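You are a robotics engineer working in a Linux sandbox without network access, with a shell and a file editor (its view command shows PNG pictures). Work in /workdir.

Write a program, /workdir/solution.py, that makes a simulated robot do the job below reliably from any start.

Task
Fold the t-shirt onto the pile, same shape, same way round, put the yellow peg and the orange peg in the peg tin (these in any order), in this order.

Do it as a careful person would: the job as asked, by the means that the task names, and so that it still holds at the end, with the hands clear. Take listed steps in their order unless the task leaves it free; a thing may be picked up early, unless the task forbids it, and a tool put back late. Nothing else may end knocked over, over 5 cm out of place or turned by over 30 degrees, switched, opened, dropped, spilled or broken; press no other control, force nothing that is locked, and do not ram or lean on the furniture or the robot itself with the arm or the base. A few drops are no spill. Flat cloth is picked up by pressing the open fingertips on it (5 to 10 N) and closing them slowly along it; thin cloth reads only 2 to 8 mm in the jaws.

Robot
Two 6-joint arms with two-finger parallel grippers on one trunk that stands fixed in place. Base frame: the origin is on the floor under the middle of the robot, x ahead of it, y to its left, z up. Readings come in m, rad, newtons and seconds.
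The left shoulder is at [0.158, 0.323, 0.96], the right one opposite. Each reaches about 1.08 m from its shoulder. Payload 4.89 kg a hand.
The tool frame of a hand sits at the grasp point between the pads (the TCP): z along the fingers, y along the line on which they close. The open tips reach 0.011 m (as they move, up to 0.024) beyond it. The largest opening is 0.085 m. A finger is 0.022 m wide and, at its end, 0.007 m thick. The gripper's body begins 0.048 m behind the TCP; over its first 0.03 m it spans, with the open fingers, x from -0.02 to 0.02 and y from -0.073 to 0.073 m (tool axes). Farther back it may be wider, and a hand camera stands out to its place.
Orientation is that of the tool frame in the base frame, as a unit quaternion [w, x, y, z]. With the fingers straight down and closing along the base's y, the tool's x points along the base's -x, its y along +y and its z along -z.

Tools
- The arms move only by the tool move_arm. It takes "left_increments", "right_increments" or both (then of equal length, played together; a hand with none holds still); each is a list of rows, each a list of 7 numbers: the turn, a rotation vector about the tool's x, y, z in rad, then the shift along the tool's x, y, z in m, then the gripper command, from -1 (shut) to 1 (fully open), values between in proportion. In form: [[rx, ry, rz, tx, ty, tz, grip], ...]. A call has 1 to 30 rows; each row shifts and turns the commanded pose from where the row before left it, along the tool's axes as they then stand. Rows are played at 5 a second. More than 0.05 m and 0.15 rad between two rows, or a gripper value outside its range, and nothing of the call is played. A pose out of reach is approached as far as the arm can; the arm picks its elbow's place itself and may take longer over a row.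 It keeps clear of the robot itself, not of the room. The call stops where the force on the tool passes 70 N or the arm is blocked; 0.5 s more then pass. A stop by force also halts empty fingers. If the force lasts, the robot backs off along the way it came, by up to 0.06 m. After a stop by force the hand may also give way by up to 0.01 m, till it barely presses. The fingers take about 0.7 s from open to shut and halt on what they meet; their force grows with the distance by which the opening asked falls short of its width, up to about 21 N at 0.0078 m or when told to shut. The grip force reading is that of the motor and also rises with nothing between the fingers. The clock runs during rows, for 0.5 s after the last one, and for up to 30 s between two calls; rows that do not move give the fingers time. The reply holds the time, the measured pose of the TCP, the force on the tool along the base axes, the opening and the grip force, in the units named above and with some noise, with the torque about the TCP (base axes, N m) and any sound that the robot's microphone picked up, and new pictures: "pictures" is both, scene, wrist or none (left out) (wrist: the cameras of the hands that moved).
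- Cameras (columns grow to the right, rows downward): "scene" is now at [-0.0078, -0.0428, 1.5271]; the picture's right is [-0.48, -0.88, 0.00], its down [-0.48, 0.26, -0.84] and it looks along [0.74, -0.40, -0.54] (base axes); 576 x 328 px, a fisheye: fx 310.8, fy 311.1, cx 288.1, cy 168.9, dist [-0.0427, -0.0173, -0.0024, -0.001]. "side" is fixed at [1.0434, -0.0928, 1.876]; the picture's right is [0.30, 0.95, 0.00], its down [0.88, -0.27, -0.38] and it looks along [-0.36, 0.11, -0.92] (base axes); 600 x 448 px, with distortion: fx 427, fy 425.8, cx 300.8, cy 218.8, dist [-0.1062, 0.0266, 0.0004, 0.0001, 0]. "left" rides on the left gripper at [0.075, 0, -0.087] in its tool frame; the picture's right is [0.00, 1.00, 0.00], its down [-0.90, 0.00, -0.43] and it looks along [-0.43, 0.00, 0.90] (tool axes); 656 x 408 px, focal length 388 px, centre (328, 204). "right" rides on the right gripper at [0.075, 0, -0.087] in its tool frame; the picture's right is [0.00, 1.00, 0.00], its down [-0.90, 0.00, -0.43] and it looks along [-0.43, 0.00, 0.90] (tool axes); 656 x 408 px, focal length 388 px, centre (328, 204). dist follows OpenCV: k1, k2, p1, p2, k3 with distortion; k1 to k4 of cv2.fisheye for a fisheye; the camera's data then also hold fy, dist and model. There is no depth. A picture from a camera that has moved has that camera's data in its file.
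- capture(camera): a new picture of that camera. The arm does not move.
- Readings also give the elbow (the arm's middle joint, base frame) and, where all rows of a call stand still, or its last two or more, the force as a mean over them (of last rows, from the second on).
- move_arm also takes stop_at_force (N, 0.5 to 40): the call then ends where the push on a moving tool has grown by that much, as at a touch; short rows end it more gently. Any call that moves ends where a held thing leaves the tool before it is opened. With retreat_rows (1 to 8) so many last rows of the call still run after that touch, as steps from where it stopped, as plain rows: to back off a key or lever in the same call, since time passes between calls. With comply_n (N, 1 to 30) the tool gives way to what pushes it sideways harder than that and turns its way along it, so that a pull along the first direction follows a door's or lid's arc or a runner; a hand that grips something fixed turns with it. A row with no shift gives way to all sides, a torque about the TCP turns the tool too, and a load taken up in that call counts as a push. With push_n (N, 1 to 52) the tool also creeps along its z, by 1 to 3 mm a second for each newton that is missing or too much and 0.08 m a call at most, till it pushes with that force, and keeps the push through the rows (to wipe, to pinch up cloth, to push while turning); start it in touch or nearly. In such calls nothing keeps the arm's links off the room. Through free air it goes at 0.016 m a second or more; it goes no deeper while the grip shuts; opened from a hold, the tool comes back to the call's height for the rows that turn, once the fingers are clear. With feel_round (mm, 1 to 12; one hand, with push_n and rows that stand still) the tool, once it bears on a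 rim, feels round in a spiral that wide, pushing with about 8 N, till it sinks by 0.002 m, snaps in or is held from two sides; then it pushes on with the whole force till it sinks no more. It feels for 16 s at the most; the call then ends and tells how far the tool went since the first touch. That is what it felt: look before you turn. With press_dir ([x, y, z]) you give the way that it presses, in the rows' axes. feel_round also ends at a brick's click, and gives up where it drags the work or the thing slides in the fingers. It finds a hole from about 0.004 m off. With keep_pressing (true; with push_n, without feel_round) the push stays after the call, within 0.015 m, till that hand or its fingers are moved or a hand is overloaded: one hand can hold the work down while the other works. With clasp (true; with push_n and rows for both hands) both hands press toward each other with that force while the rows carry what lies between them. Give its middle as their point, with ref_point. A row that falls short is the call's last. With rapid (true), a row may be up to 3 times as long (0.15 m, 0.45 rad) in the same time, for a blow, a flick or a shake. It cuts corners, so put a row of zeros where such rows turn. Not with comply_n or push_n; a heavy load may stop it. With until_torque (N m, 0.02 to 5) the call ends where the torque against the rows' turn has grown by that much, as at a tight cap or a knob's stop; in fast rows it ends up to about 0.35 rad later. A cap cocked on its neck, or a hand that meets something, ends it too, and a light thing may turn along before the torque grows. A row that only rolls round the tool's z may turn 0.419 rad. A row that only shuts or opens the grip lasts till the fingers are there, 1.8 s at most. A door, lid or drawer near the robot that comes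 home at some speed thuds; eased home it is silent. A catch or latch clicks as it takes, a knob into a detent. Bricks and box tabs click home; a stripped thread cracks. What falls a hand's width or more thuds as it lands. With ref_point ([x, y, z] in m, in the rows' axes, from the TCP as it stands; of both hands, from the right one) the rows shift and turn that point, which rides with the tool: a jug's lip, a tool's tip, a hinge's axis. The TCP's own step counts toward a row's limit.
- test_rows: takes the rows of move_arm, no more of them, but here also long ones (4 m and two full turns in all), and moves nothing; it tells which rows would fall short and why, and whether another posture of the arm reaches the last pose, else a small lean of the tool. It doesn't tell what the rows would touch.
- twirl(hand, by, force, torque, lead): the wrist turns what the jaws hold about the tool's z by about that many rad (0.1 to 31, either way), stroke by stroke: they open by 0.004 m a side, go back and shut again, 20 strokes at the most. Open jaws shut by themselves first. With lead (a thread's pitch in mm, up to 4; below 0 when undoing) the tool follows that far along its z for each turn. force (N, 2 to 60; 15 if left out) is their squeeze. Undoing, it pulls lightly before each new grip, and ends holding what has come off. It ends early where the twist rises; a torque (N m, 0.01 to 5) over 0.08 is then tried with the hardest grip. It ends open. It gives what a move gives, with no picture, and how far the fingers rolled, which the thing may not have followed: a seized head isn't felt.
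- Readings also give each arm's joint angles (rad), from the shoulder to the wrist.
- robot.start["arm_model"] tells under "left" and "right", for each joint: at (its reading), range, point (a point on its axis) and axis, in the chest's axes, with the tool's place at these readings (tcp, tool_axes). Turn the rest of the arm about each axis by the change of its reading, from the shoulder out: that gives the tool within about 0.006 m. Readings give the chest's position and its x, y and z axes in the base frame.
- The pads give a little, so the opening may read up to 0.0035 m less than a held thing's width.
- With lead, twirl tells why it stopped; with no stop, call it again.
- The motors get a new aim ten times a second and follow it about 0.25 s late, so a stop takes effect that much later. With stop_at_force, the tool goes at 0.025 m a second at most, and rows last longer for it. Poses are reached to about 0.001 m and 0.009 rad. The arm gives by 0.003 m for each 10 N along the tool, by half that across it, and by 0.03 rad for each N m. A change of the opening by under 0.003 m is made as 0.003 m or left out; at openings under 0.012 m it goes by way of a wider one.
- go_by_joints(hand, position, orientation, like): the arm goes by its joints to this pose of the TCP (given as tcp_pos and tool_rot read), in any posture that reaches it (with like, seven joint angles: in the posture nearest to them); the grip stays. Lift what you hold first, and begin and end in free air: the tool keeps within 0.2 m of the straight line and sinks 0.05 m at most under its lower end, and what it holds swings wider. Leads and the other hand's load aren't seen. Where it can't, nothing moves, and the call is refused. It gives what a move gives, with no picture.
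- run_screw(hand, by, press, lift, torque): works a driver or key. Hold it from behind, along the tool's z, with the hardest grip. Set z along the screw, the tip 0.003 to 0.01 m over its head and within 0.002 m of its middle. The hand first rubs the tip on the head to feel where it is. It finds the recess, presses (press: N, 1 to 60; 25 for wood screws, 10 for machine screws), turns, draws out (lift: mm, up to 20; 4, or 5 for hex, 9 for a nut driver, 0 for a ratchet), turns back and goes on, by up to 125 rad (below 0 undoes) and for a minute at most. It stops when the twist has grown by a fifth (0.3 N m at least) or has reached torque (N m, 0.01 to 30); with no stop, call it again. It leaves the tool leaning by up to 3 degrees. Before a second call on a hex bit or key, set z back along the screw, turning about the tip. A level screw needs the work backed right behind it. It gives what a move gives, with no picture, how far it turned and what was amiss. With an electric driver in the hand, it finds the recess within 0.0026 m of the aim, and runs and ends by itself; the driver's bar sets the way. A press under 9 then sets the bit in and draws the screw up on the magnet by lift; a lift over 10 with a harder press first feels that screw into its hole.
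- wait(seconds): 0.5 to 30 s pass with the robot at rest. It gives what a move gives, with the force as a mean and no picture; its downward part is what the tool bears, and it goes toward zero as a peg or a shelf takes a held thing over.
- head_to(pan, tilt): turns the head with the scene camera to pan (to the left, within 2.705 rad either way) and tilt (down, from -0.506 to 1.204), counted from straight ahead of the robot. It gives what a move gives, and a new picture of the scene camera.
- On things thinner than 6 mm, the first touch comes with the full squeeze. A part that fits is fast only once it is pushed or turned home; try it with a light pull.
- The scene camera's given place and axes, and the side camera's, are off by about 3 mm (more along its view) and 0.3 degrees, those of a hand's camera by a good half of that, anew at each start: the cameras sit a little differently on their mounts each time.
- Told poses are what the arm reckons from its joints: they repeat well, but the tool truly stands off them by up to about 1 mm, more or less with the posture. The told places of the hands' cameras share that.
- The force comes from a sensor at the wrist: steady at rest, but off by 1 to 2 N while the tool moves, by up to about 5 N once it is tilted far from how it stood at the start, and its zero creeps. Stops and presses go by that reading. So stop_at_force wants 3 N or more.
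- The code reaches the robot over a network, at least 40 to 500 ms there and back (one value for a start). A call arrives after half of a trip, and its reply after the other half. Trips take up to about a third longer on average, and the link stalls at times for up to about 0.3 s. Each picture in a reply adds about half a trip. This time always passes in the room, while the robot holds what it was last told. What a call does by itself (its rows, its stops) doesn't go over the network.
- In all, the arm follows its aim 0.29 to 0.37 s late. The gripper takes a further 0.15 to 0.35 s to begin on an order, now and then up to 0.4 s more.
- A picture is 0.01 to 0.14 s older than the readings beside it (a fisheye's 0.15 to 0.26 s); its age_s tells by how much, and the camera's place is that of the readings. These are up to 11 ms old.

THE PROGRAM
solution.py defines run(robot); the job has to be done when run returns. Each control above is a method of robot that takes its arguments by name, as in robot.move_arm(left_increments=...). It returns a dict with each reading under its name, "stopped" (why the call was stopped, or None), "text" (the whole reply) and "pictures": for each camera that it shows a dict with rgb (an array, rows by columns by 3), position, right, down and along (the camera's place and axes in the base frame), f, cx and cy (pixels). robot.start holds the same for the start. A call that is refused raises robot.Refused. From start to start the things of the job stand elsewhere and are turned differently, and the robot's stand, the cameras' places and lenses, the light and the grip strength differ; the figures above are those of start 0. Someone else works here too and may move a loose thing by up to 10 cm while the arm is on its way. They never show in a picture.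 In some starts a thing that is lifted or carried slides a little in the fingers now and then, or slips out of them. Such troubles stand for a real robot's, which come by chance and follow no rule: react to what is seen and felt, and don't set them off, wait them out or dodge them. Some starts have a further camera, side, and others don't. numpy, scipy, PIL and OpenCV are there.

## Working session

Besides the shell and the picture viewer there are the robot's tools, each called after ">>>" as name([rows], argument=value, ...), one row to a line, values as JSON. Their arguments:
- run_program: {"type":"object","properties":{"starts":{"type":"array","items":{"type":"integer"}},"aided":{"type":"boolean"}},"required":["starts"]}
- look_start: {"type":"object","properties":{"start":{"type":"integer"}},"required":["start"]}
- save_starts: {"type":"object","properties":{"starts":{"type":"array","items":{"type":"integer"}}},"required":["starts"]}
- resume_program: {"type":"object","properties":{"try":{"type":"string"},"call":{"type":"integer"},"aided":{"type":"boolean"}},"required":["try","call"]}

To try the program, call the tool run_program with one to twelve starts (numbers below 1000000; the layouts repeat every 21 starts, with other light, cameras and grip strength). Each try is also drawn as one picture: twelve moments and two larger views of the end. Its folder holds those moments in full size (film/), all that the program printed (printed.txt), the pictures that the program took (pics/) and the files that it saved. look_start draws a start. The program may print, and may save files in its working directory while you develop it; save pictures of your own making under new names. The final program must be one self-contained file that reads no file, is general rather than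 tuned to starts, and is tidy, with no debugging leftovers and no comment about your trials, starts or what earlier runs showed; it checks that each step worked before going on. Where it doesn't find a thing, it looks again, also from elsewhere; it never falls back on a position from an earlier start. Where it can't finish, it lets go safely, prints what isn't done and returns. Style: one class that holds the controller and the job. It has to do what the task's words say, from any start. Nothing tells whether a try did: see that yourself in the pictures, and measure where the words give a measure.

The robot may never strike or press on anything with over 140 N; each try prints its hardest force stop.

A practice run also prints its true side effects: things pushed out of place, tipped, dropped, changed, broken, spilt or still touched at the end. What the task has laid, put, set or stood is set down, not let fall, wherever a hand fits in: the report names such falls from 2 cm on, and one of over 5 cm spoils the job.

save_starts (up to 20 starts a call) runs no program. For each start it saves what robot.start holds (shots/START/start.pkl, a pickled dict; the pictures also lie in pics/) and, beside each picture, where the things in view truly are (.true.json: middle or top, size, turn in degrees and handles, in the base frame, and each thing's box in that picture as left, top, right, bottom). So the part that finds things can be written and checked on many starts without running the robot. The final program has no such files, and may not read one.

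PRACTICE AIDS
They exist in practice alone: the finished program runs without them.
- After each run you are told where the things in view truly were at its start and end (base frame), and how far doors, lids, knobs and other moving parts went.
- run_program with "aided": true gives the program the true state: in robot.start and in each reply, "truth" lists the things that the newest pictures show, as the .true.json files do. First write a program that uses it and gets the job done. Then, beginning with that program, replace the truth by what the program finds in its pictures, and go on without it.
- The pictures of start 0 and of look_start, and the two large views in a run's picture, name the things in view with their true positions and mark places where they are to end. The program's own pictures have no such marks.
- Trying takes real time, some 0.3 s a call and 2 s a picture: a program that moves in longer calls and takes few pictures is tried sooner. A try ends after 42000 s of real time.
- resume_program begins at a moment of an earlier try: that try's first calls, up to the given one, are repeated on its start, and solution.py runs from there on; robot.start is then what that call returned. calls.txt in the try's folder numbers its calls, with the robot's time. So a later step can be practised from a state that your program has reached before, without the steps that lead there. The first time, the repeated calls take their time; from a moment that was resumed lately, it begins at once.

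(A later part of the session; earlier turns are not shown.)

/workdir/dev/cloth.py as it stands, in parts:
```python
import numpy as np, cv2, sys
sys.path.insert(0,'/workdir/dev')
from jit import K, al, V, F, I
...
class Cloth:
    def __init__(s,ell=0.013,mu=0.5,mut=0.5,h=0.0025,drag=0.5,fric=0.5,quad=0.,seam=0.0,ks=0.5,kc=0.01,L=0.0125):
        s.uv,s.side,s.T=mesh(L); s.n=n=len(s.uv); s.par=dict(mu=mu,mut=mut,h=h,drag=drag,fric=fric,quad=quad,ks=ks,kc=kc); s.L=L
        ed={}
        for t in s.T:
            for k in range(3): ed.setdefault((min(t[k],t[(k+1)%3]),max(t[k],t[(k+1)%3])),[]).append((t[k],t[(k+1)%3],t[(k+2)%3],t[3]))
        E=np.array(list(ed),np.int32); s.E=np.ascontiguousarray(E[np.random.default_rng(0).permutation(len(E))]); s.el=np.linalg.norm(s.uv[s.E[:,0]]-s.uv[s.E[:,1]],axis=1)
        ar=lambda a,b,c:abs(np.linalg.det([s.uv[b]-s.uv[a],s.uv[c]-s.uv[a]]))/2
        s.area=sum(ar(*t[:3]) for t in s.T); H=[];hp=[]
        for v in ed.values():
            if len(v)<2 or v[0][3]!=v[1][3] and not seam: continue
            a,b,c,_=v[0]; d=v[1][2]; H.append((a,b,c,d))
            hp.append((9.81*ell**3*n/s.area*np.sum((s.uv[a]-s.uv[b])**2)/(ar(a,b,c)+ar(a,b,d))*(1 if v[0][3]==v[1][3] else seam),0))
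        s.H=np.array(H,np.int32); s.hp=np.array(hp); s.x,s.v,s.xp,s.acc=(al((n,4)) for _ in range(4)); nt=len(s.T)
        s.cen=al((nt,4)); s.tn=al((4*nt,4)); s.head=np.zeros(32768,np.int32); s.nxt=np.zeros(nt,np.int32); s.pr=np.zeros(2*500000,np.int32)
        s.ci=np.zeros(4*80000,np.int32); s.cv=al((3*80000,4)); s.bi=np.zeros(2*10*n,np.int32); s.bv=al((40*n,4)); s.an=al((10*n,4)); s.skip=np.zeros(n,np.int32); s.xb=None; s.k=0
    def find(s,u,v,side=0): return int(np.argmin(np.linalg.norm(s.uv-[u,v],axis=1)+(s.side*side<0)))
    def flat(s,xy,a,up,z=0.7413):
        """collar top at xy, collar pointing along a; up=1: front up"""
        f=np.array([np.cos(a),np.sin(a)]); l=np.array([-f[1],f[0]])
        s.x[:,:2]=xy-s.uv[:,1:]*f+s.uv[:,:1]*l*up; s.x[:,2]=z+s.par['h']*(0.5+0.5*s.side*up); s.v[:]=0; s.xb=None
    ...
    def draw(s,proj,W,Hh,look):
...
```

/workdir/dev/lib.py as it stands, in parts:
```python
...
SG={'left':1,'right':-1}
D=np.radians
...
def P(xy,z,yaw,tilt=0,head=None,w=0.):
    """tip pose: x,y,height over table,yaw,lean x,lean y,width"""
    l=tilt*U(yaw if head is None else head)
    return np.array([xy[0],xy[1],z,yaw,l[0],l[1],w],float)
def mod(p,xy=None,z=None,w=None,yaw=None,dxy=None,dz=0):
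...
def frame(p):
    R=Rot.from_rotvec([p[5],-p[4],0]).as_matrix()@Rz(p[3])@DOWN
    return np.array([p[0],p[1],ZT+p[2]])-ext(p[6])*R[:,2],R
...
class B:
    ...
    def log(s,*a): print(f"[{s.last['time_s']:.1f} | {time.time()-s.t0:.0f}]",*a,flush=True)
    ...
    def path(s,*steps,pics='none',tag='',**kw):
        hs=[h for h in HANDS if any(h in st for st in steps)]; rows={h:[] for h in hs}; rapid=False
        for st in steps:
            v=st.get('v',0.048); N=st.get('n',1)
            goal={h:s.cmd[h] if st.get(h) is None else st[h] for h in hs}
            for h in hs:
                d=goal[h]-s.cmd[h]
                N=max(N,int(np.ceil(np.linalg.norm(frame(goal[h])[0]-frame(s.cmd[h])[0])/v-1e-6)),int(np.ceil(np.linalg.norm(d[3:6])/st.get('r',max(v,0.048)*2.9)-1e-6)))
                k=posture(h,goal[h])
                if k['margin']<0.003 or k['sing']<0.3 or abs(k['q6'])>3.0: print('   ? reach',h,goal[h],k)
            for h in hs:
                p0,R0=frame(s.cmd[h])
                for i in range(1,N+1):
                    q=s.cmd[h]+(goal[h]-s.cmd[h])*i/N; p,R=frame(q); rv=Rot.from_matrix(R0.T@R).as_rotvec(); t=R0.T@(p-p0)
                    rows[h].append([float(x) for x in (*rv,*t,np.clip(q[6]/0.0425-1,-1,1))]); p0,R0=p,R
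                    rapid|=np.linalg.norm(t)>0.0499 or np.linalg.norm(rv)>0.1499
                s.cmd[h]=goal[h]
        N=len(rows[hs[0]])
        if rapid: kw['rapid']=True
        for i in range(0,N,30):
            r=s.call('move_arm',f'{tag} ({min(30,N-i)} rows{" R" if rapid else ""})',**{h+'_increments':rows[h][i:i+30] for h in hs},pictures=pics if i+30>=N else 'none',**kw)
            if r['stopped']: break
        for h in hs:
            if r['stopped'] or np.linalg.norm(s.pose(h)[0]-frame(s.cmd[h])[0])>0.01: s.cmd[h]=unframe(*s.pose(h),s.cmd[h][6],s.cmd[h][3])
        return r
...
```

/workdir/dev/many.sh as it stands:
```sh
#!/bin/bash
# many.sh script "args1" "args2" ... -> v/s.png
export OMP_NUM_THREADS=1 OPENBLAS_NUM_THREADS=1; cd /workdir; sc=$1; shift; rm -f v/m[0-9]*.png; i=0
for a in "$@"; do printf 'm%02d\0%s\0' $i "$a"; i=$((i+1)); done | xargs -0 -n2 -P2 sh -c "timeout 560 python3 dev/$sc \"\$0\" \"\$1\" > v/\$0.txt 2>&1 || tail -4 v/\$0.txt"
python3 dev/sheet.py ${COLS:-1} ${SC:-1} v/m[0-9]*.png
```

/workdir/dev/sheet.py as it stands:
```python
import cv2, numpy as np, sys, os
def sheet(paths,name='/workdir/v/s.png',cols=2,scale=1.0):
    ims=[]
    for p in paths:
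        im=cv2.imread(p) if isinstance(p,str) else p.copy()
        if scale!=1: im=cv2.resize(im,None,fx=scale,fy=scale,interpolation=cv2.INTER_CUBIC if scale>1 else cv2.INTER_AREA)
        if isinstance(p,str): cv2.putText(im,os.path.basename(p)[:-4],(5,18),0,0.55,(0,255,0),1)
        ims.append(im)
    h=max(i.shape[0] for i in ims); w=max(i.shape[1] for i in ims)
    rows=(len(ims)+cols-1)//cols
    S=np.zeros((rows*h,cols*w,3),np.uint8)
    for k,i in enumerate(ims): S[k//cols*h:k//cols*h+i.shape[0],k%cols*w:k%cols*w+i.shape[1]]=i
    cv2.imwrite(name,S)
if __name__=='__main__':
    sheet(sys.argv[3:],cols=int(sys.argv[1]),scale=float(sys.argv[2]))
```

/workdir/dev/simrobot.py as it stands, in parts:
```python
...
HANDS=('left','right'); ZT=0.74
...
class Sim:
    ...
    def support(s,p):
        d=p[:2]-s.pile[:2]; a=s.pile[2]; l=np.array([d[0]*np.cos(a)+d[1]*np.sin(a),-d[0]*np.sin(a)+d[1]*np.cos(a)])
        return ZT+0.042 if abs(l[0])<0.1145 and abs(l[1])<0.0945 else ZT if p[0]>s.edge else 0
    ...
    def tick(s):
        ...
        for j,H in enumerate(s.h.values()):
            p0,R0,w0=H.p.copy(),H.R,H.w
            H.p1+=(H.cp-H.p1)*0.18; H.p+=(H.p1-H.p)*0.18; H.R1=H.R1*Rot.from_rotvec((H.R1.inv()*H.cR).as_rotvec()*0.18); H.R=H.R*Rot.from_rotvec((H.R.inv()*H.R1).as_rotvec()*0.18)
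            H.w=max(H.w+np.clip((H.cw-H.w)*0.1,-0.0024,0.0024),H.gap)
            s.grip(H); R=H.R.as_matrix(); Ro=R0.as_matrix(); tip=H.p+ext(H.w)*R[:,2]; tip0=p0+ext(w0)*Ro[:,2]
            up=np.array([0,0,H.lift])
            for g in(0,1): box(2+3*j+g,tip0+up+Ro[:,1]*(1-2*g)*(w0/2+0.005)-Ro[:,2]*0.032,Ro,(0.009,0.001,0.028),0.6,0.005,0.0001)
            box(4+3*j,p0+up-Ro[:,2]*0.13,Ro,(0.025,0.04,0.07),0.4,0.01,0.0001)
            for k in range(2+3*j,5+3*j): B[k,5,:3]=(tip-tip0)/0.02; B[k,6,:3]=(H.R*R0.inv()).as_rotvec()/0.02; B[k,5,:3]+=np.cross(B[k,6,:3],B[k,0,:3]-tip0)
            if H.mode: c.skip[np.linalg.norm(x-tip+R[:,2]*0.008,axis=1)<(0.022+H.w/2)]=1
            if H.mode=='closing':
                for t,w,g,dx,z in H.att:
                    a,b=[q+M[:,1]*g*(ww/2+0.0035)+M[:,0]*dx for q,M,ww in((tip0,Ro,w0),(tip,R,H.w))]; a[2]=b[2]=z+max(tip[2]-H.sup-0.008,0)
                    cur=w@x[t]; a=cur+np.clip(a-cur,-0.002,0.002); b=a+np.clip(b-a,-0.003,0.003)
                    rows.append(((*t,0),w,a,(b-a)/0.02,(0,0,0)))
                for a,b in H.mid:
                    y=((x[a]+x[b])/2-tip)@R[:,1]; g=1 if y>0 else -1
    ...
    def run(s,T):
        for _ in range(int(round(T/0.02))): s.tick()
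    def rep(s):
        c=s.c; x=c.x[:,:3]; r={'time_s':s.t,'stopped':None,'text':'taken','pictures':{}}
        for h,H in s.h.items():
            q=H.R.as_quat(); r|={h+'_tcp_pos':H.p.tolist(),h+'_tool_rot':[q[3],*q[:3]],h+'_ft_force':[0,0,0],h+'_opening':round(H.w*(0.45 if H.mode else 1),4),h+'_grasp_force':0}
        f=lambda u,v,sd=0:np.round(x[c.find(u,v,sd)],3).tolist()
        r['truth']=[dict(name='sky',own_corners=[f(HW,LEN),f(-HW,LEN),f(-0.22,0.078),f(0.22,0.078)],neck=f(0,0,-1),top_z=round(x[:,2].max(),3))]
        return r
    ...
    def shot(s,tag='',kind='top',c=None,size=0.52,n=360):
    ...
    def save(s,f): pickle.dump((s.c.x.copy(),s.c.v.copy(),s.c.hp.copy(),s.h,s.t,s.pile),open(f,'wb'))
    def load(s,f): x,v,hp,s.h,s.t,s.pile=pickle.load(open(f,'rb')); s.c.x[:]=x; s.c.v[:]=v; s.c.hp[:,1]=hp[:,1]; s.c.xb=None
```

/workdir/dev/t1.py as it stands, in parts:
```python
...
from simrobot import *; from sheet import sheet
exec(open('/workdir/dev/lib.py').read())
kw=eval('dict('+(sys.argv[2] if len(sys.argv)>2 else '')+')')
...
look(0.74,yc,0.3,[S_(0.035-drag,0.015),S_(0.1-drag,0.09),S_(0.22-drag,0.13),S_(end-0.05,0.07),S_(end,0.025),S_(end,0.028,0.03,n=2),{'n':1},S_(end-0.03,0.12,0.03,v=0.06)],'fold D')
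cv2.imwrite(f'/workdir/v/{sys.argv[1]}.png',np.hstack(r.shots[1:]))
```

View /workdir/v/s.png

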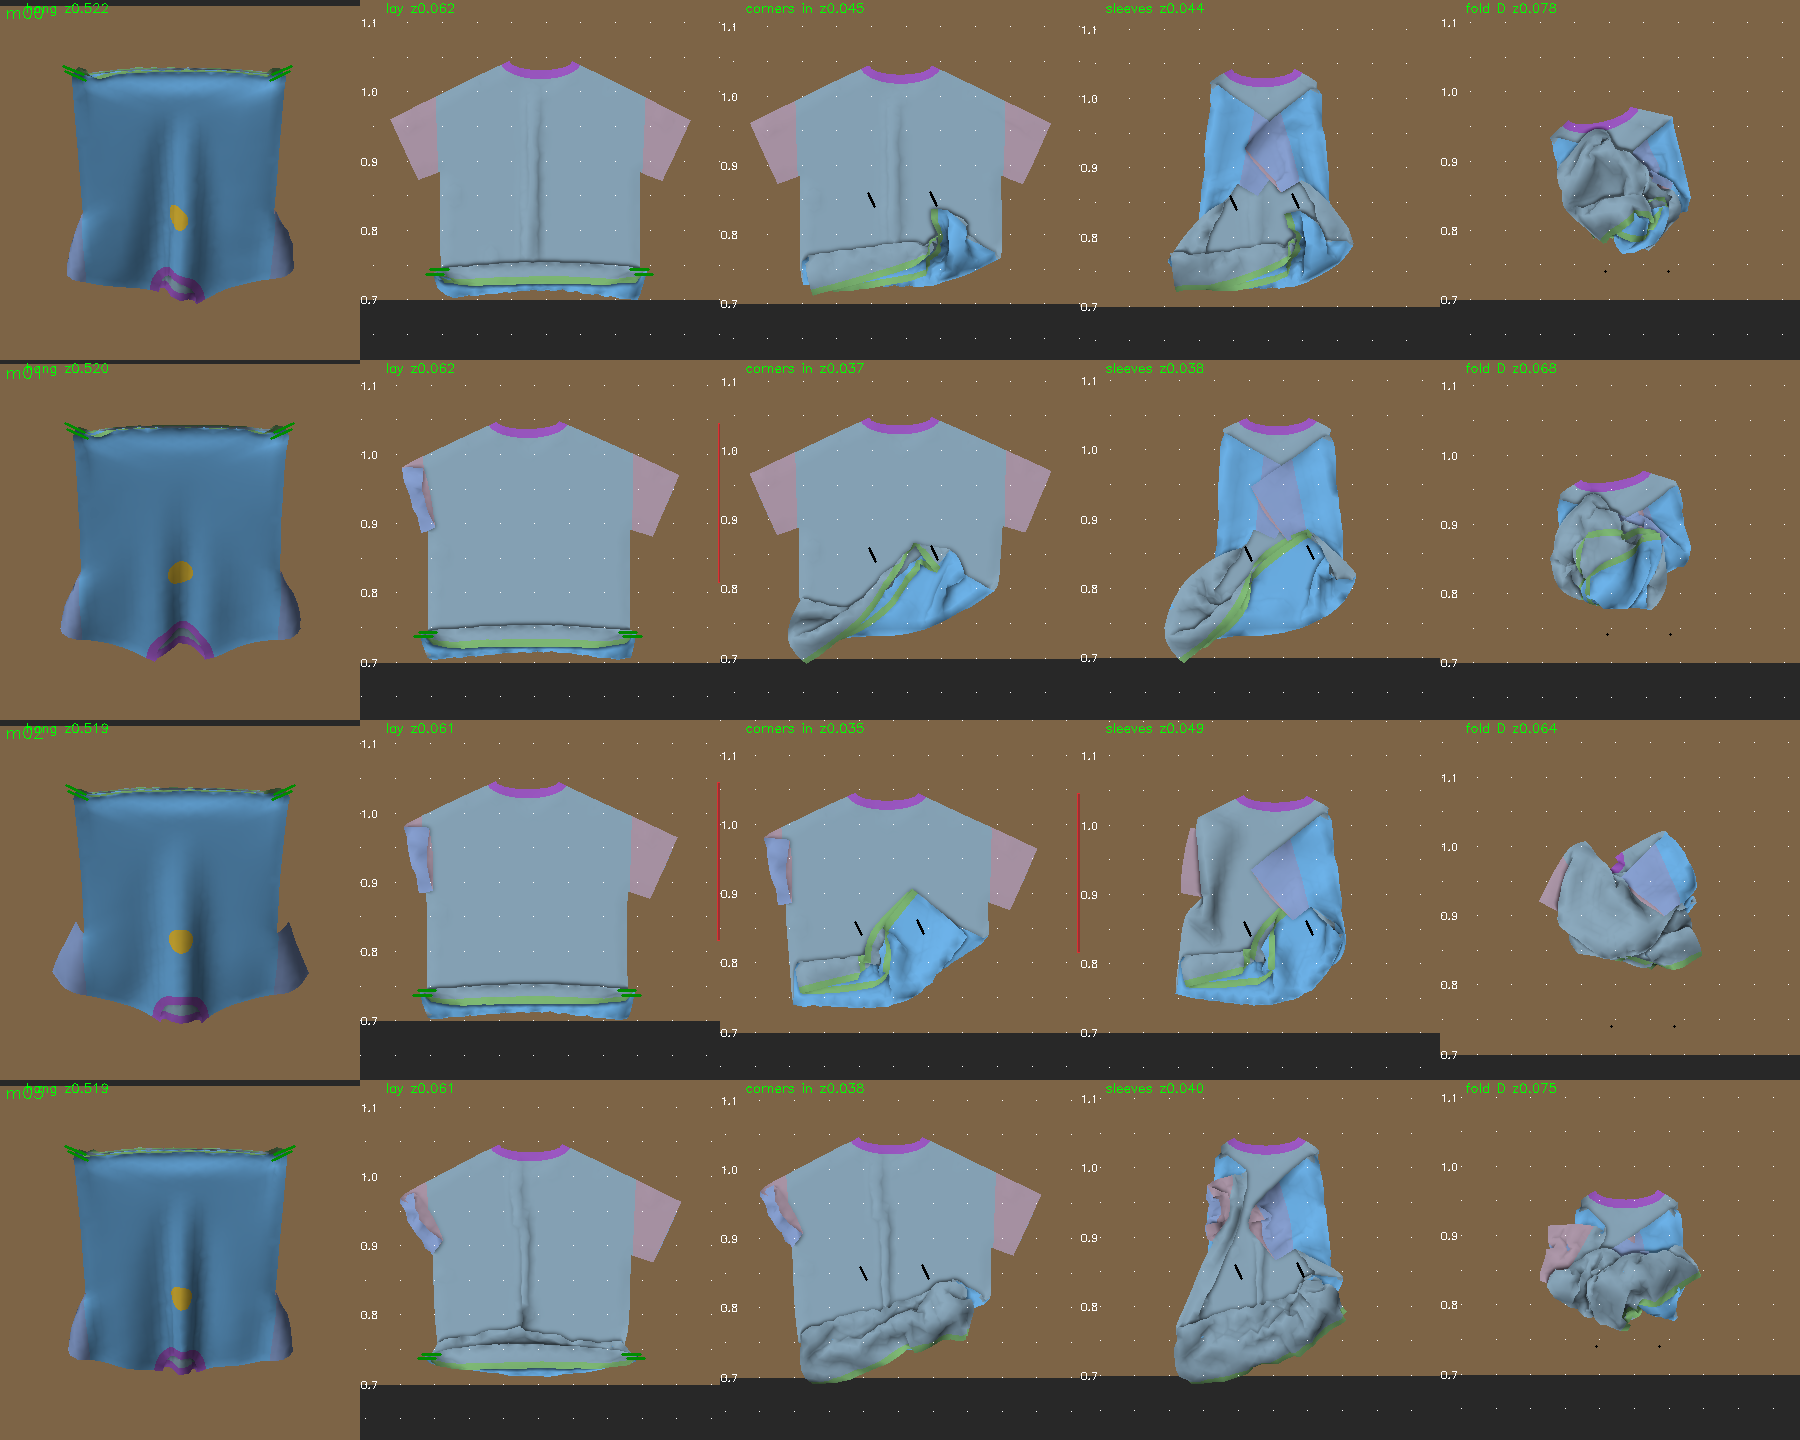

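```bash
cd /workdir; python3 - <<'E'
s=open('dev/simrobot.py').read()
s=s.replace("            for k in range(2+3*j,5+3*j):","            if H.mode is None and (H.cool>-0.5 or tip[2]>tip0[2]+1e-4): B[2+3*j:4+3*j,0,2]+=5\n            for k in range(2+3*j,5+3*j):")
open('dev/simrobot.py','w').write(s)
s=open('dev/cloth.py').read()
s=s.replace("ell=0.013,mu=0.5,mut=0.5,h=0.0025,drag=0.5,fric=0.5,quad=0.,seam=0.0,ks=0.5,kc=0.01","ell=0.010,mu=0.8,mut=0.6,h=0.002,drag=0.3,fric=0.5,quad=0.,seam=0.0,ks=0.4,kc=0.005")
open('dev/cloth.py','w').write(s)
E
cat > dev/h.py <<'E'
import sys,os; sys.path.insert(0,'/workdir/dev')
from simrobot import *; from sheet import sheet
exec(open('/workdir/dev/lib.py').read().replace("print('   ? reach',h,goal[h],k)","pass"))
kw=eval('dict('+(sys.argv[2] if len(sys.argv)>2 else '')+')'); MAT={k:kw.pop(k) for k in list(kw) if k in('ell','mu','mut','h','drag','fric','quad','seam','ks','kc','L')}
O=lambda k,d:kw.get(k,d)
r=Sim(edge=0.2,pile=(0.85,-0.6,0),**MAT); b=B(r); b.state=lambda t='':b.log(t,r.c.nc,[(H.mode,len(getattr(H,'k',[])),getattr(H,'nl',0)) for H in r.h.values()])
two=lambda f,**k:{h:f(h,SG[h]) for h in HANDS}|k
cur=lambda f,**k:{h:f(b.cmd[h],SG[h]) for h in HANDS}|k
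def jump(**ps):
    for h,p in ps.items():
        H=r.h[h]; t,R=frame(p); H.cp,H.p,H.p1=t.copy(),t.copy(),t.copy(); H.cR=H.R=H.R1=Rot.from_matrix(R); H.w=H.cw=p[6]; b.cmd[h]=p; H.cool=-1
    b.last=r.rep()
def pinch(G,z=0):
    jump(**{h:mod(G[h][0],z=0.09) for h in G}); st=b.pinch(G,press=0.0005-z,hover=0.05+z); b.path(*st)
def release(back,w=0.025,tag='',up=0.08,hs=HANDS):
    hs=[h for h in hs if r.h[h].mode]
    b.path({h:mod(b.cmd[h],w=w) for h in hs}|{'n':2},{'n':1},{h:mod(b.cmd[h],dz=up,dxy=back(h,SG[h])) for h in hs})
    jump(**{h:P((0.3,SG[h]*0.5),0.4,0,w=0.05) for h in hs}); r.run(0.6)
    if tag: r.shot(tag,size=0.45)
def pt(u,v,sd=0): return r.c.x[r.c.find(u,v,sd),:2].copy()
def score():
    x=r.c.x[:,:3]; c=x.mean(0); n=300; k=n/0.45
    im,m,z,ids=r.c.draw(lambda p:(p-c)*[k,k,-1]+[n/2,n/2,2],n,n,(0,0,-1)); z=2-z+c[2]-r.support(c)
    lo,hi=np.percentile(x[:,:2],[2,98],axis=0); out=max((lo-x[:,:2].min(0)).max(),(x[:,:2].max(0)-hi).max()); fill=m.sum()/k/k/np.prod(hi-lo)
    t=f'{(hi-lo)[0]*100:.1f}x{(hi-lo)[1]*100:.1f} out{out*100:.1f} fill{fill:.2f} h{np.median(z[m])*100:.1f}/{np.percentile(z[m],95)*100:.1f}'
    im=r.shot('end',size=0.34); cv2.putText(im,t,(5,350),0,0.5,(0,255,255)); print(t)
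def done(): cv2.imwrite(f'/workdir/v/{sys.argv[1]}.png',np.hstack(r.shots))
E
cat > dev/t2.py <<'E'
exec(open('/workdir/dev/h.py').read())
S=O('S',1); X=1.0; W=O('W',0.088)
def hem_in():
    pinch({h:(P((X-0.41,SG[h]*0.145),0,0,w=0.035),(0,-SG[h]*0.014)) for h in HANDS})
    f=lambda u,z,t:two(lambda h,g:P((X-0.41,g*u),z,0,D(t),-g*D(90)))
    b.path(f(0.12,0.04,0),f(0.08,0.045,-10),f(0.04,0.012,-25)); release(lambda h,g:(0,0))
def sleeves():
    pinch({h:(P((X-0.12,SG[h]*0.195),0,0,w=0.04),(0,-SG[h]*0.016)) for h in HANDS})
    for h,g in SG.items():
        f=lambda u,z,t:{h:P((X-0.115,g*u),z,0,D(t),-g*D(90))}
        b.path(f(0.16,0.05,0),f(0.08,0.075,-10),f(2*W-0.18,0.016,-25)); release(lambda h,g:(0,0),hs=[h])
def hem_over():
    pinch({h:(P((X-0.415,SG[h]*0.06),0,SG[h]*D(90),w=0.04),(0.016,0)) for h in HANDS})
    f=lambda v,z,t:two(lambda h,g:P((X-v,g*0.062),z,g*D(90),D(t),0))
    b.path(f(0.385,0.06,10),f(0.28,0.14,0),f(0.14,0.1,-15),f(0.065,0.025,-30)); release(lambda h,g:(0,0),tag='hem over')
def lay_fold(x0,d,yaw=0):
    # hanging by the fold edge; d: direction of laying along x
    f=lambda x,z,t:two(lambda h,g:P((x,g*O('half',0.082)),z,b.cmd[h][3],D(t),0))
    r.pile=[x0,0,0]
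    b.path(f(x0-d*0.13,0.29,0),f(x0-d*0.12,0.255,-d*10),f(x0+d*0.02,0.13,-d*35),f(x0+d*0.1,0.065,-d*55)); release(lambda h,g:(d*0.05,0),up=0.03); score()
if S in(1,2,5):
    r.c.flat((X,0),0,-1); r.run(0.3); hem_in(); sleeves(); r.shot('strip',size=0.5)
if S==1:
    pinch({h:(P((X-0.025,SG[h]*0.075),0,SG[h]*D(90),D(25),np.pi,w=0.04),(-0.012,0)) for h in HANDS})
    f=lambda v,z,t:two(lambda h,g:P((X-v,g*0.078),z,g*D(90),D(t),0))
    b.path(f(0.06,0.07,-30),f(0.18,0.16,0)); r.shot('mid','side',size=0.4); b.path(f(0.33,0.11,35),f(0.425,0.03,55)); r.shot('down','side',size=0.4); release(lambda h,g:(-0.05,0),up=0.03); score()
if S==2:
    hem_over(); x=r.c.x[:,0].min()
    pinch({h:(P((x+0.012,SG[h]*0.075),0,SG[h]*D(90),w=0.06),(0.015,0)) for h in HANDS})
    f=lambda x,z,t:two(lambda h,g:P((x,g*0.078),z,g*D(90),D(t),0))
    b.path(f(x+0.08,0.1,10),f(x+0.2,0.22,0),f(x+0.2,0.3,0),{'n':3}); r.shot('hang','front',size=0.4); lay_fold(x+0.3,1)
if S==5:
    hem_over()
    pinch({h:(P((X-0.04,SG[h]*0.07),0,SG[h]*D(90),D(20),np.pi,w=0.065),(-0.012,0)) for h in HANDS})
    f=lambda x,z,t:two(lambda h,g:P((x,g*0.073),z,g*D(90),D(t),0))
    b.path(f(X-0.1,0.1,-15),f(X-0.2,0.22,0),f(X-0.2,0.3,0),{'n':3}); r.shot('hang','front',size=0.4); kw['half']=0.073; lay_fold(X-0.3,-1)
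def tuck(g,va,vb,top=0.13,z=0,u=0.09,y0=0):
    hs={'left':va,'right':vb}
    pinch({h:(P((X-v,y0+g*u),0,0,w=O('pw',0.035)),(0,0)) for h,v in hs.items()},z=z)
    f=lambda u,zz,t:{h:P((X-v+(0.003 if h=='left' else -0.003),y0+g*u),zz+z,0,D(t),-g*D(90)) for h,v in hs.items()}
    b.path(f(0.04,0.07,0),f(-0.01,top,0),{'n':2},f(0.0,top-0.04,10),f(0.05,0.04,30),f(0.075,0.018,50)); release(lambda h,g_:(0,g*0.04),up=0.04)
if S==3:
    r.c.flat((X,0),0,1); r.run(0.3); tuck(1,0.05,0.4); r.shot('tuck'); tuck(-1,0.05,0.4); r.shot('tuck')
    pinch({h:(P((X-0.225,SG[h]*0.075),0,SG[h]*D(90),w=0.04),(0,0)) for h in HANDS})
    f=lambda x,z,t:two(lambda h,g:P((x,g*0.078),z,g*D(90),D(t),0))
    b.path(f(X-0.225,0.3,0),{'n':3}); r.shot('hang','front',size=0.4); lay_fold(X-0.3,-1)
if S==4:
    r.c.flat((X,0),0,1); r.run(0.3)
    pinch({h:(P((X-0.225,SG[h]*0.125),0,SG[h]*D(90),w=0.035),(0,0)) for h in HANDS})
    f=lambda x,z,t:two(lambda h,g:P((x,g*0.127),z,g*D(90),D(t),0))
    b.path(f(X-0.225,0.3,0),{'n':3}); kw['half']=0.127; lay_fold(X-0.115,-1)
    tuck(1,0.05,0.2,z=0.042,top=0.14); r.shot('tuck',size=0.4); tuck(-1,0.05,0.2,z=0.042,top=0.14); score()
done()
E
time dev/many.sh t2.py S=1 S=2 S=5 S=3 S=4
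```

```text
real	2m50.504s
user	4m49.942s
sys	0m0.444s
```

View /workdir/v/s.png

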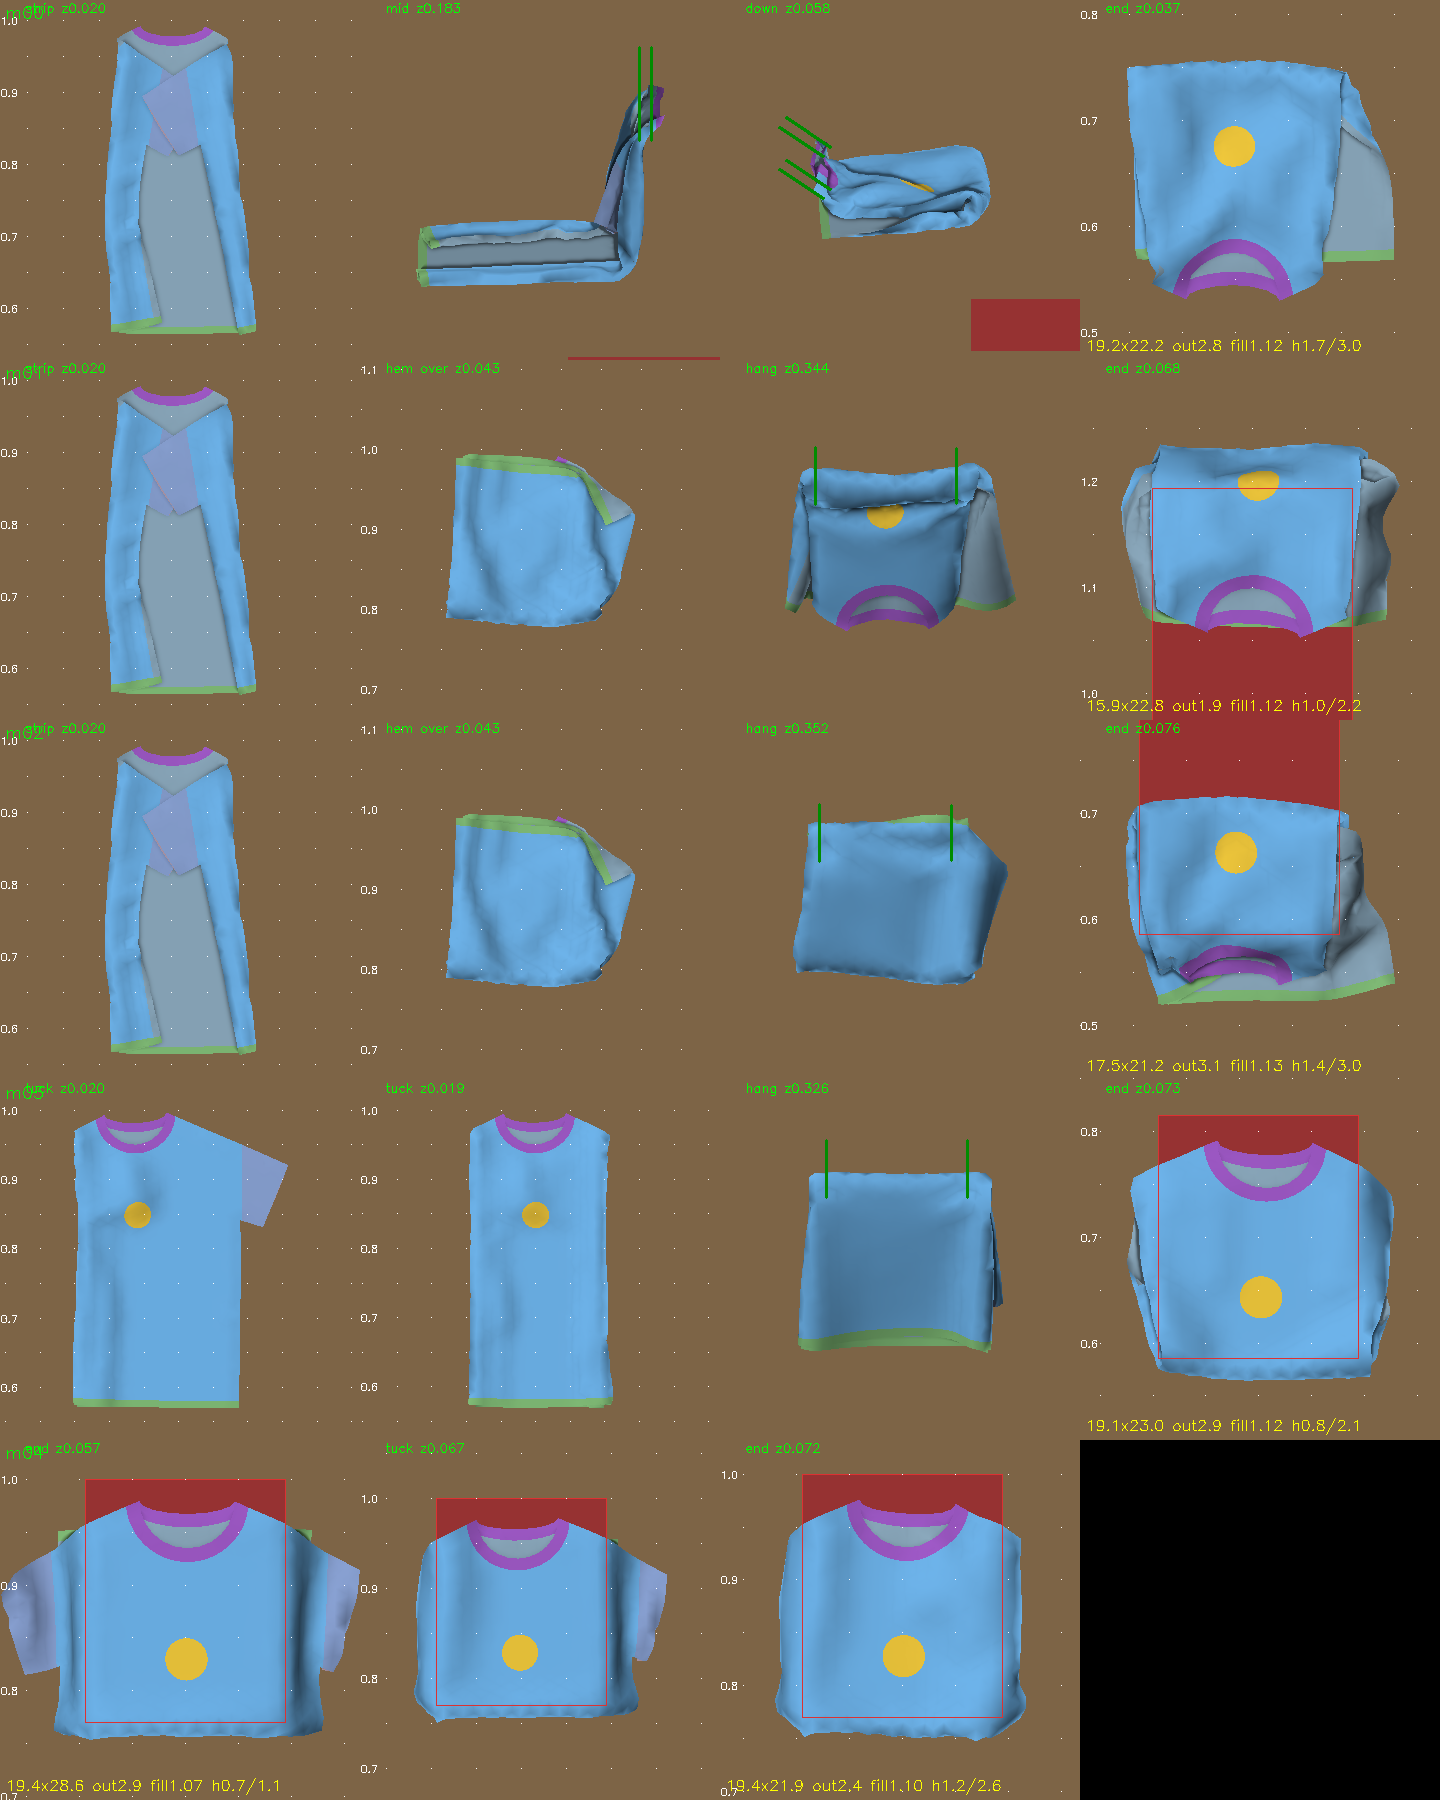

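```bash
cd /workdir; cat > dev/t3.py <<'E'
exec(open('/workdir/dev/h.py').read())
X=1.0; u0=O('u',0.068); Z=0.042
f0='/workdir/v/half_%s.pkl'%'_'.join(f'{k}{v}' for k,v in MAT.items())
if os.path.exists(f0): r.load(f0)
else:
    r.c.flat((X,0),0,1); r.run(0.3)
    pinch({h:(P((X-0.228,SG[h]*0.125),0,SG[h]*D(90),w=0.035),(0,0)) for h in HANDS})
    f=lambda x,z,t:two(lambda h,g:P((x,g*0.126),z,g*D(90),D(t),0))
    b.path(f(X-0.225,0.3,0),{'n':3}); x0=X-0.115; r.pile=[x0,0,0]
    b.path(f(x0+0.12,0.29,0),f(x0+0.12,0.255,10),f(x0,0.14,35),f(x0-0.085,0.065,50)); release(lambda h,g:(-0.05,0),up=0.03); r.save(f0)
def tuck(g,hs,u=u0):
    pinch({h:(P((X-v,g*u),0,0,w=O('pw',0.035)),(0,0)) for h,(v,top) in hs.items()},z=Z)
    f=lambda uu,k,zz,t:{h:P((X-v,g*(u+uu*top/0.15)),k*top+zz+Z,0,D(t),-g*D(90)) for h,(v,top) in hs.items()}
    b.path(f(-0.03,0.5,0,0),f(-0.085,1,0,0),{'n':2}); r.shot('up','front',size=0.45); b.path(f(-0.075,0.7,0,0),f(-0.035,0.25,0.005,O('t',40)*0.6),f(-0.005,0,0.018,O('t',40))); release(lambda h,g_:(0,g*0.04),up=0.04)
for g in(1,-1):
    m=O('m',2)
    if m==2: tuck(g,{'right':(0.05,O('top',0.15)),'left':(0.19,O('top2',0.11))})
    if m==1: tuck(g,{'right':(O('v',0.12),O('top',0.15))})
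    if m==3: tuck(g,{'right':(0.08,O('top',0.15))}); r.shots.pop(); tuck(g,{'right':(0.18,0.09)})
    if g==1: r.shot('tuck',size=0.4)
score(); r.shot('','below',size=0.34)
done()
E
sed -i 's/im=r.shot(.end.,size=0.34)/im=r.shot(sys.argv[2],size=0.34)/' dev/h.py
time dev/many.sh t3.py m=2 "m=2,ell=0.013,kc=0.02" m=1 "m=1,ell=0.013,kc=0.02" m=3
```

```text
                                                                                                                                                                                ~~~~~~~^^^^^^^^^^^^^^^^^^^^^^^^^^^^^^^^
  File "<string>", line 17, in release
  File "<string>", line 91, in path
IndexError: list index out of range
real	2m9.356s
user	3m41.354s
sys	0m0.580s
```

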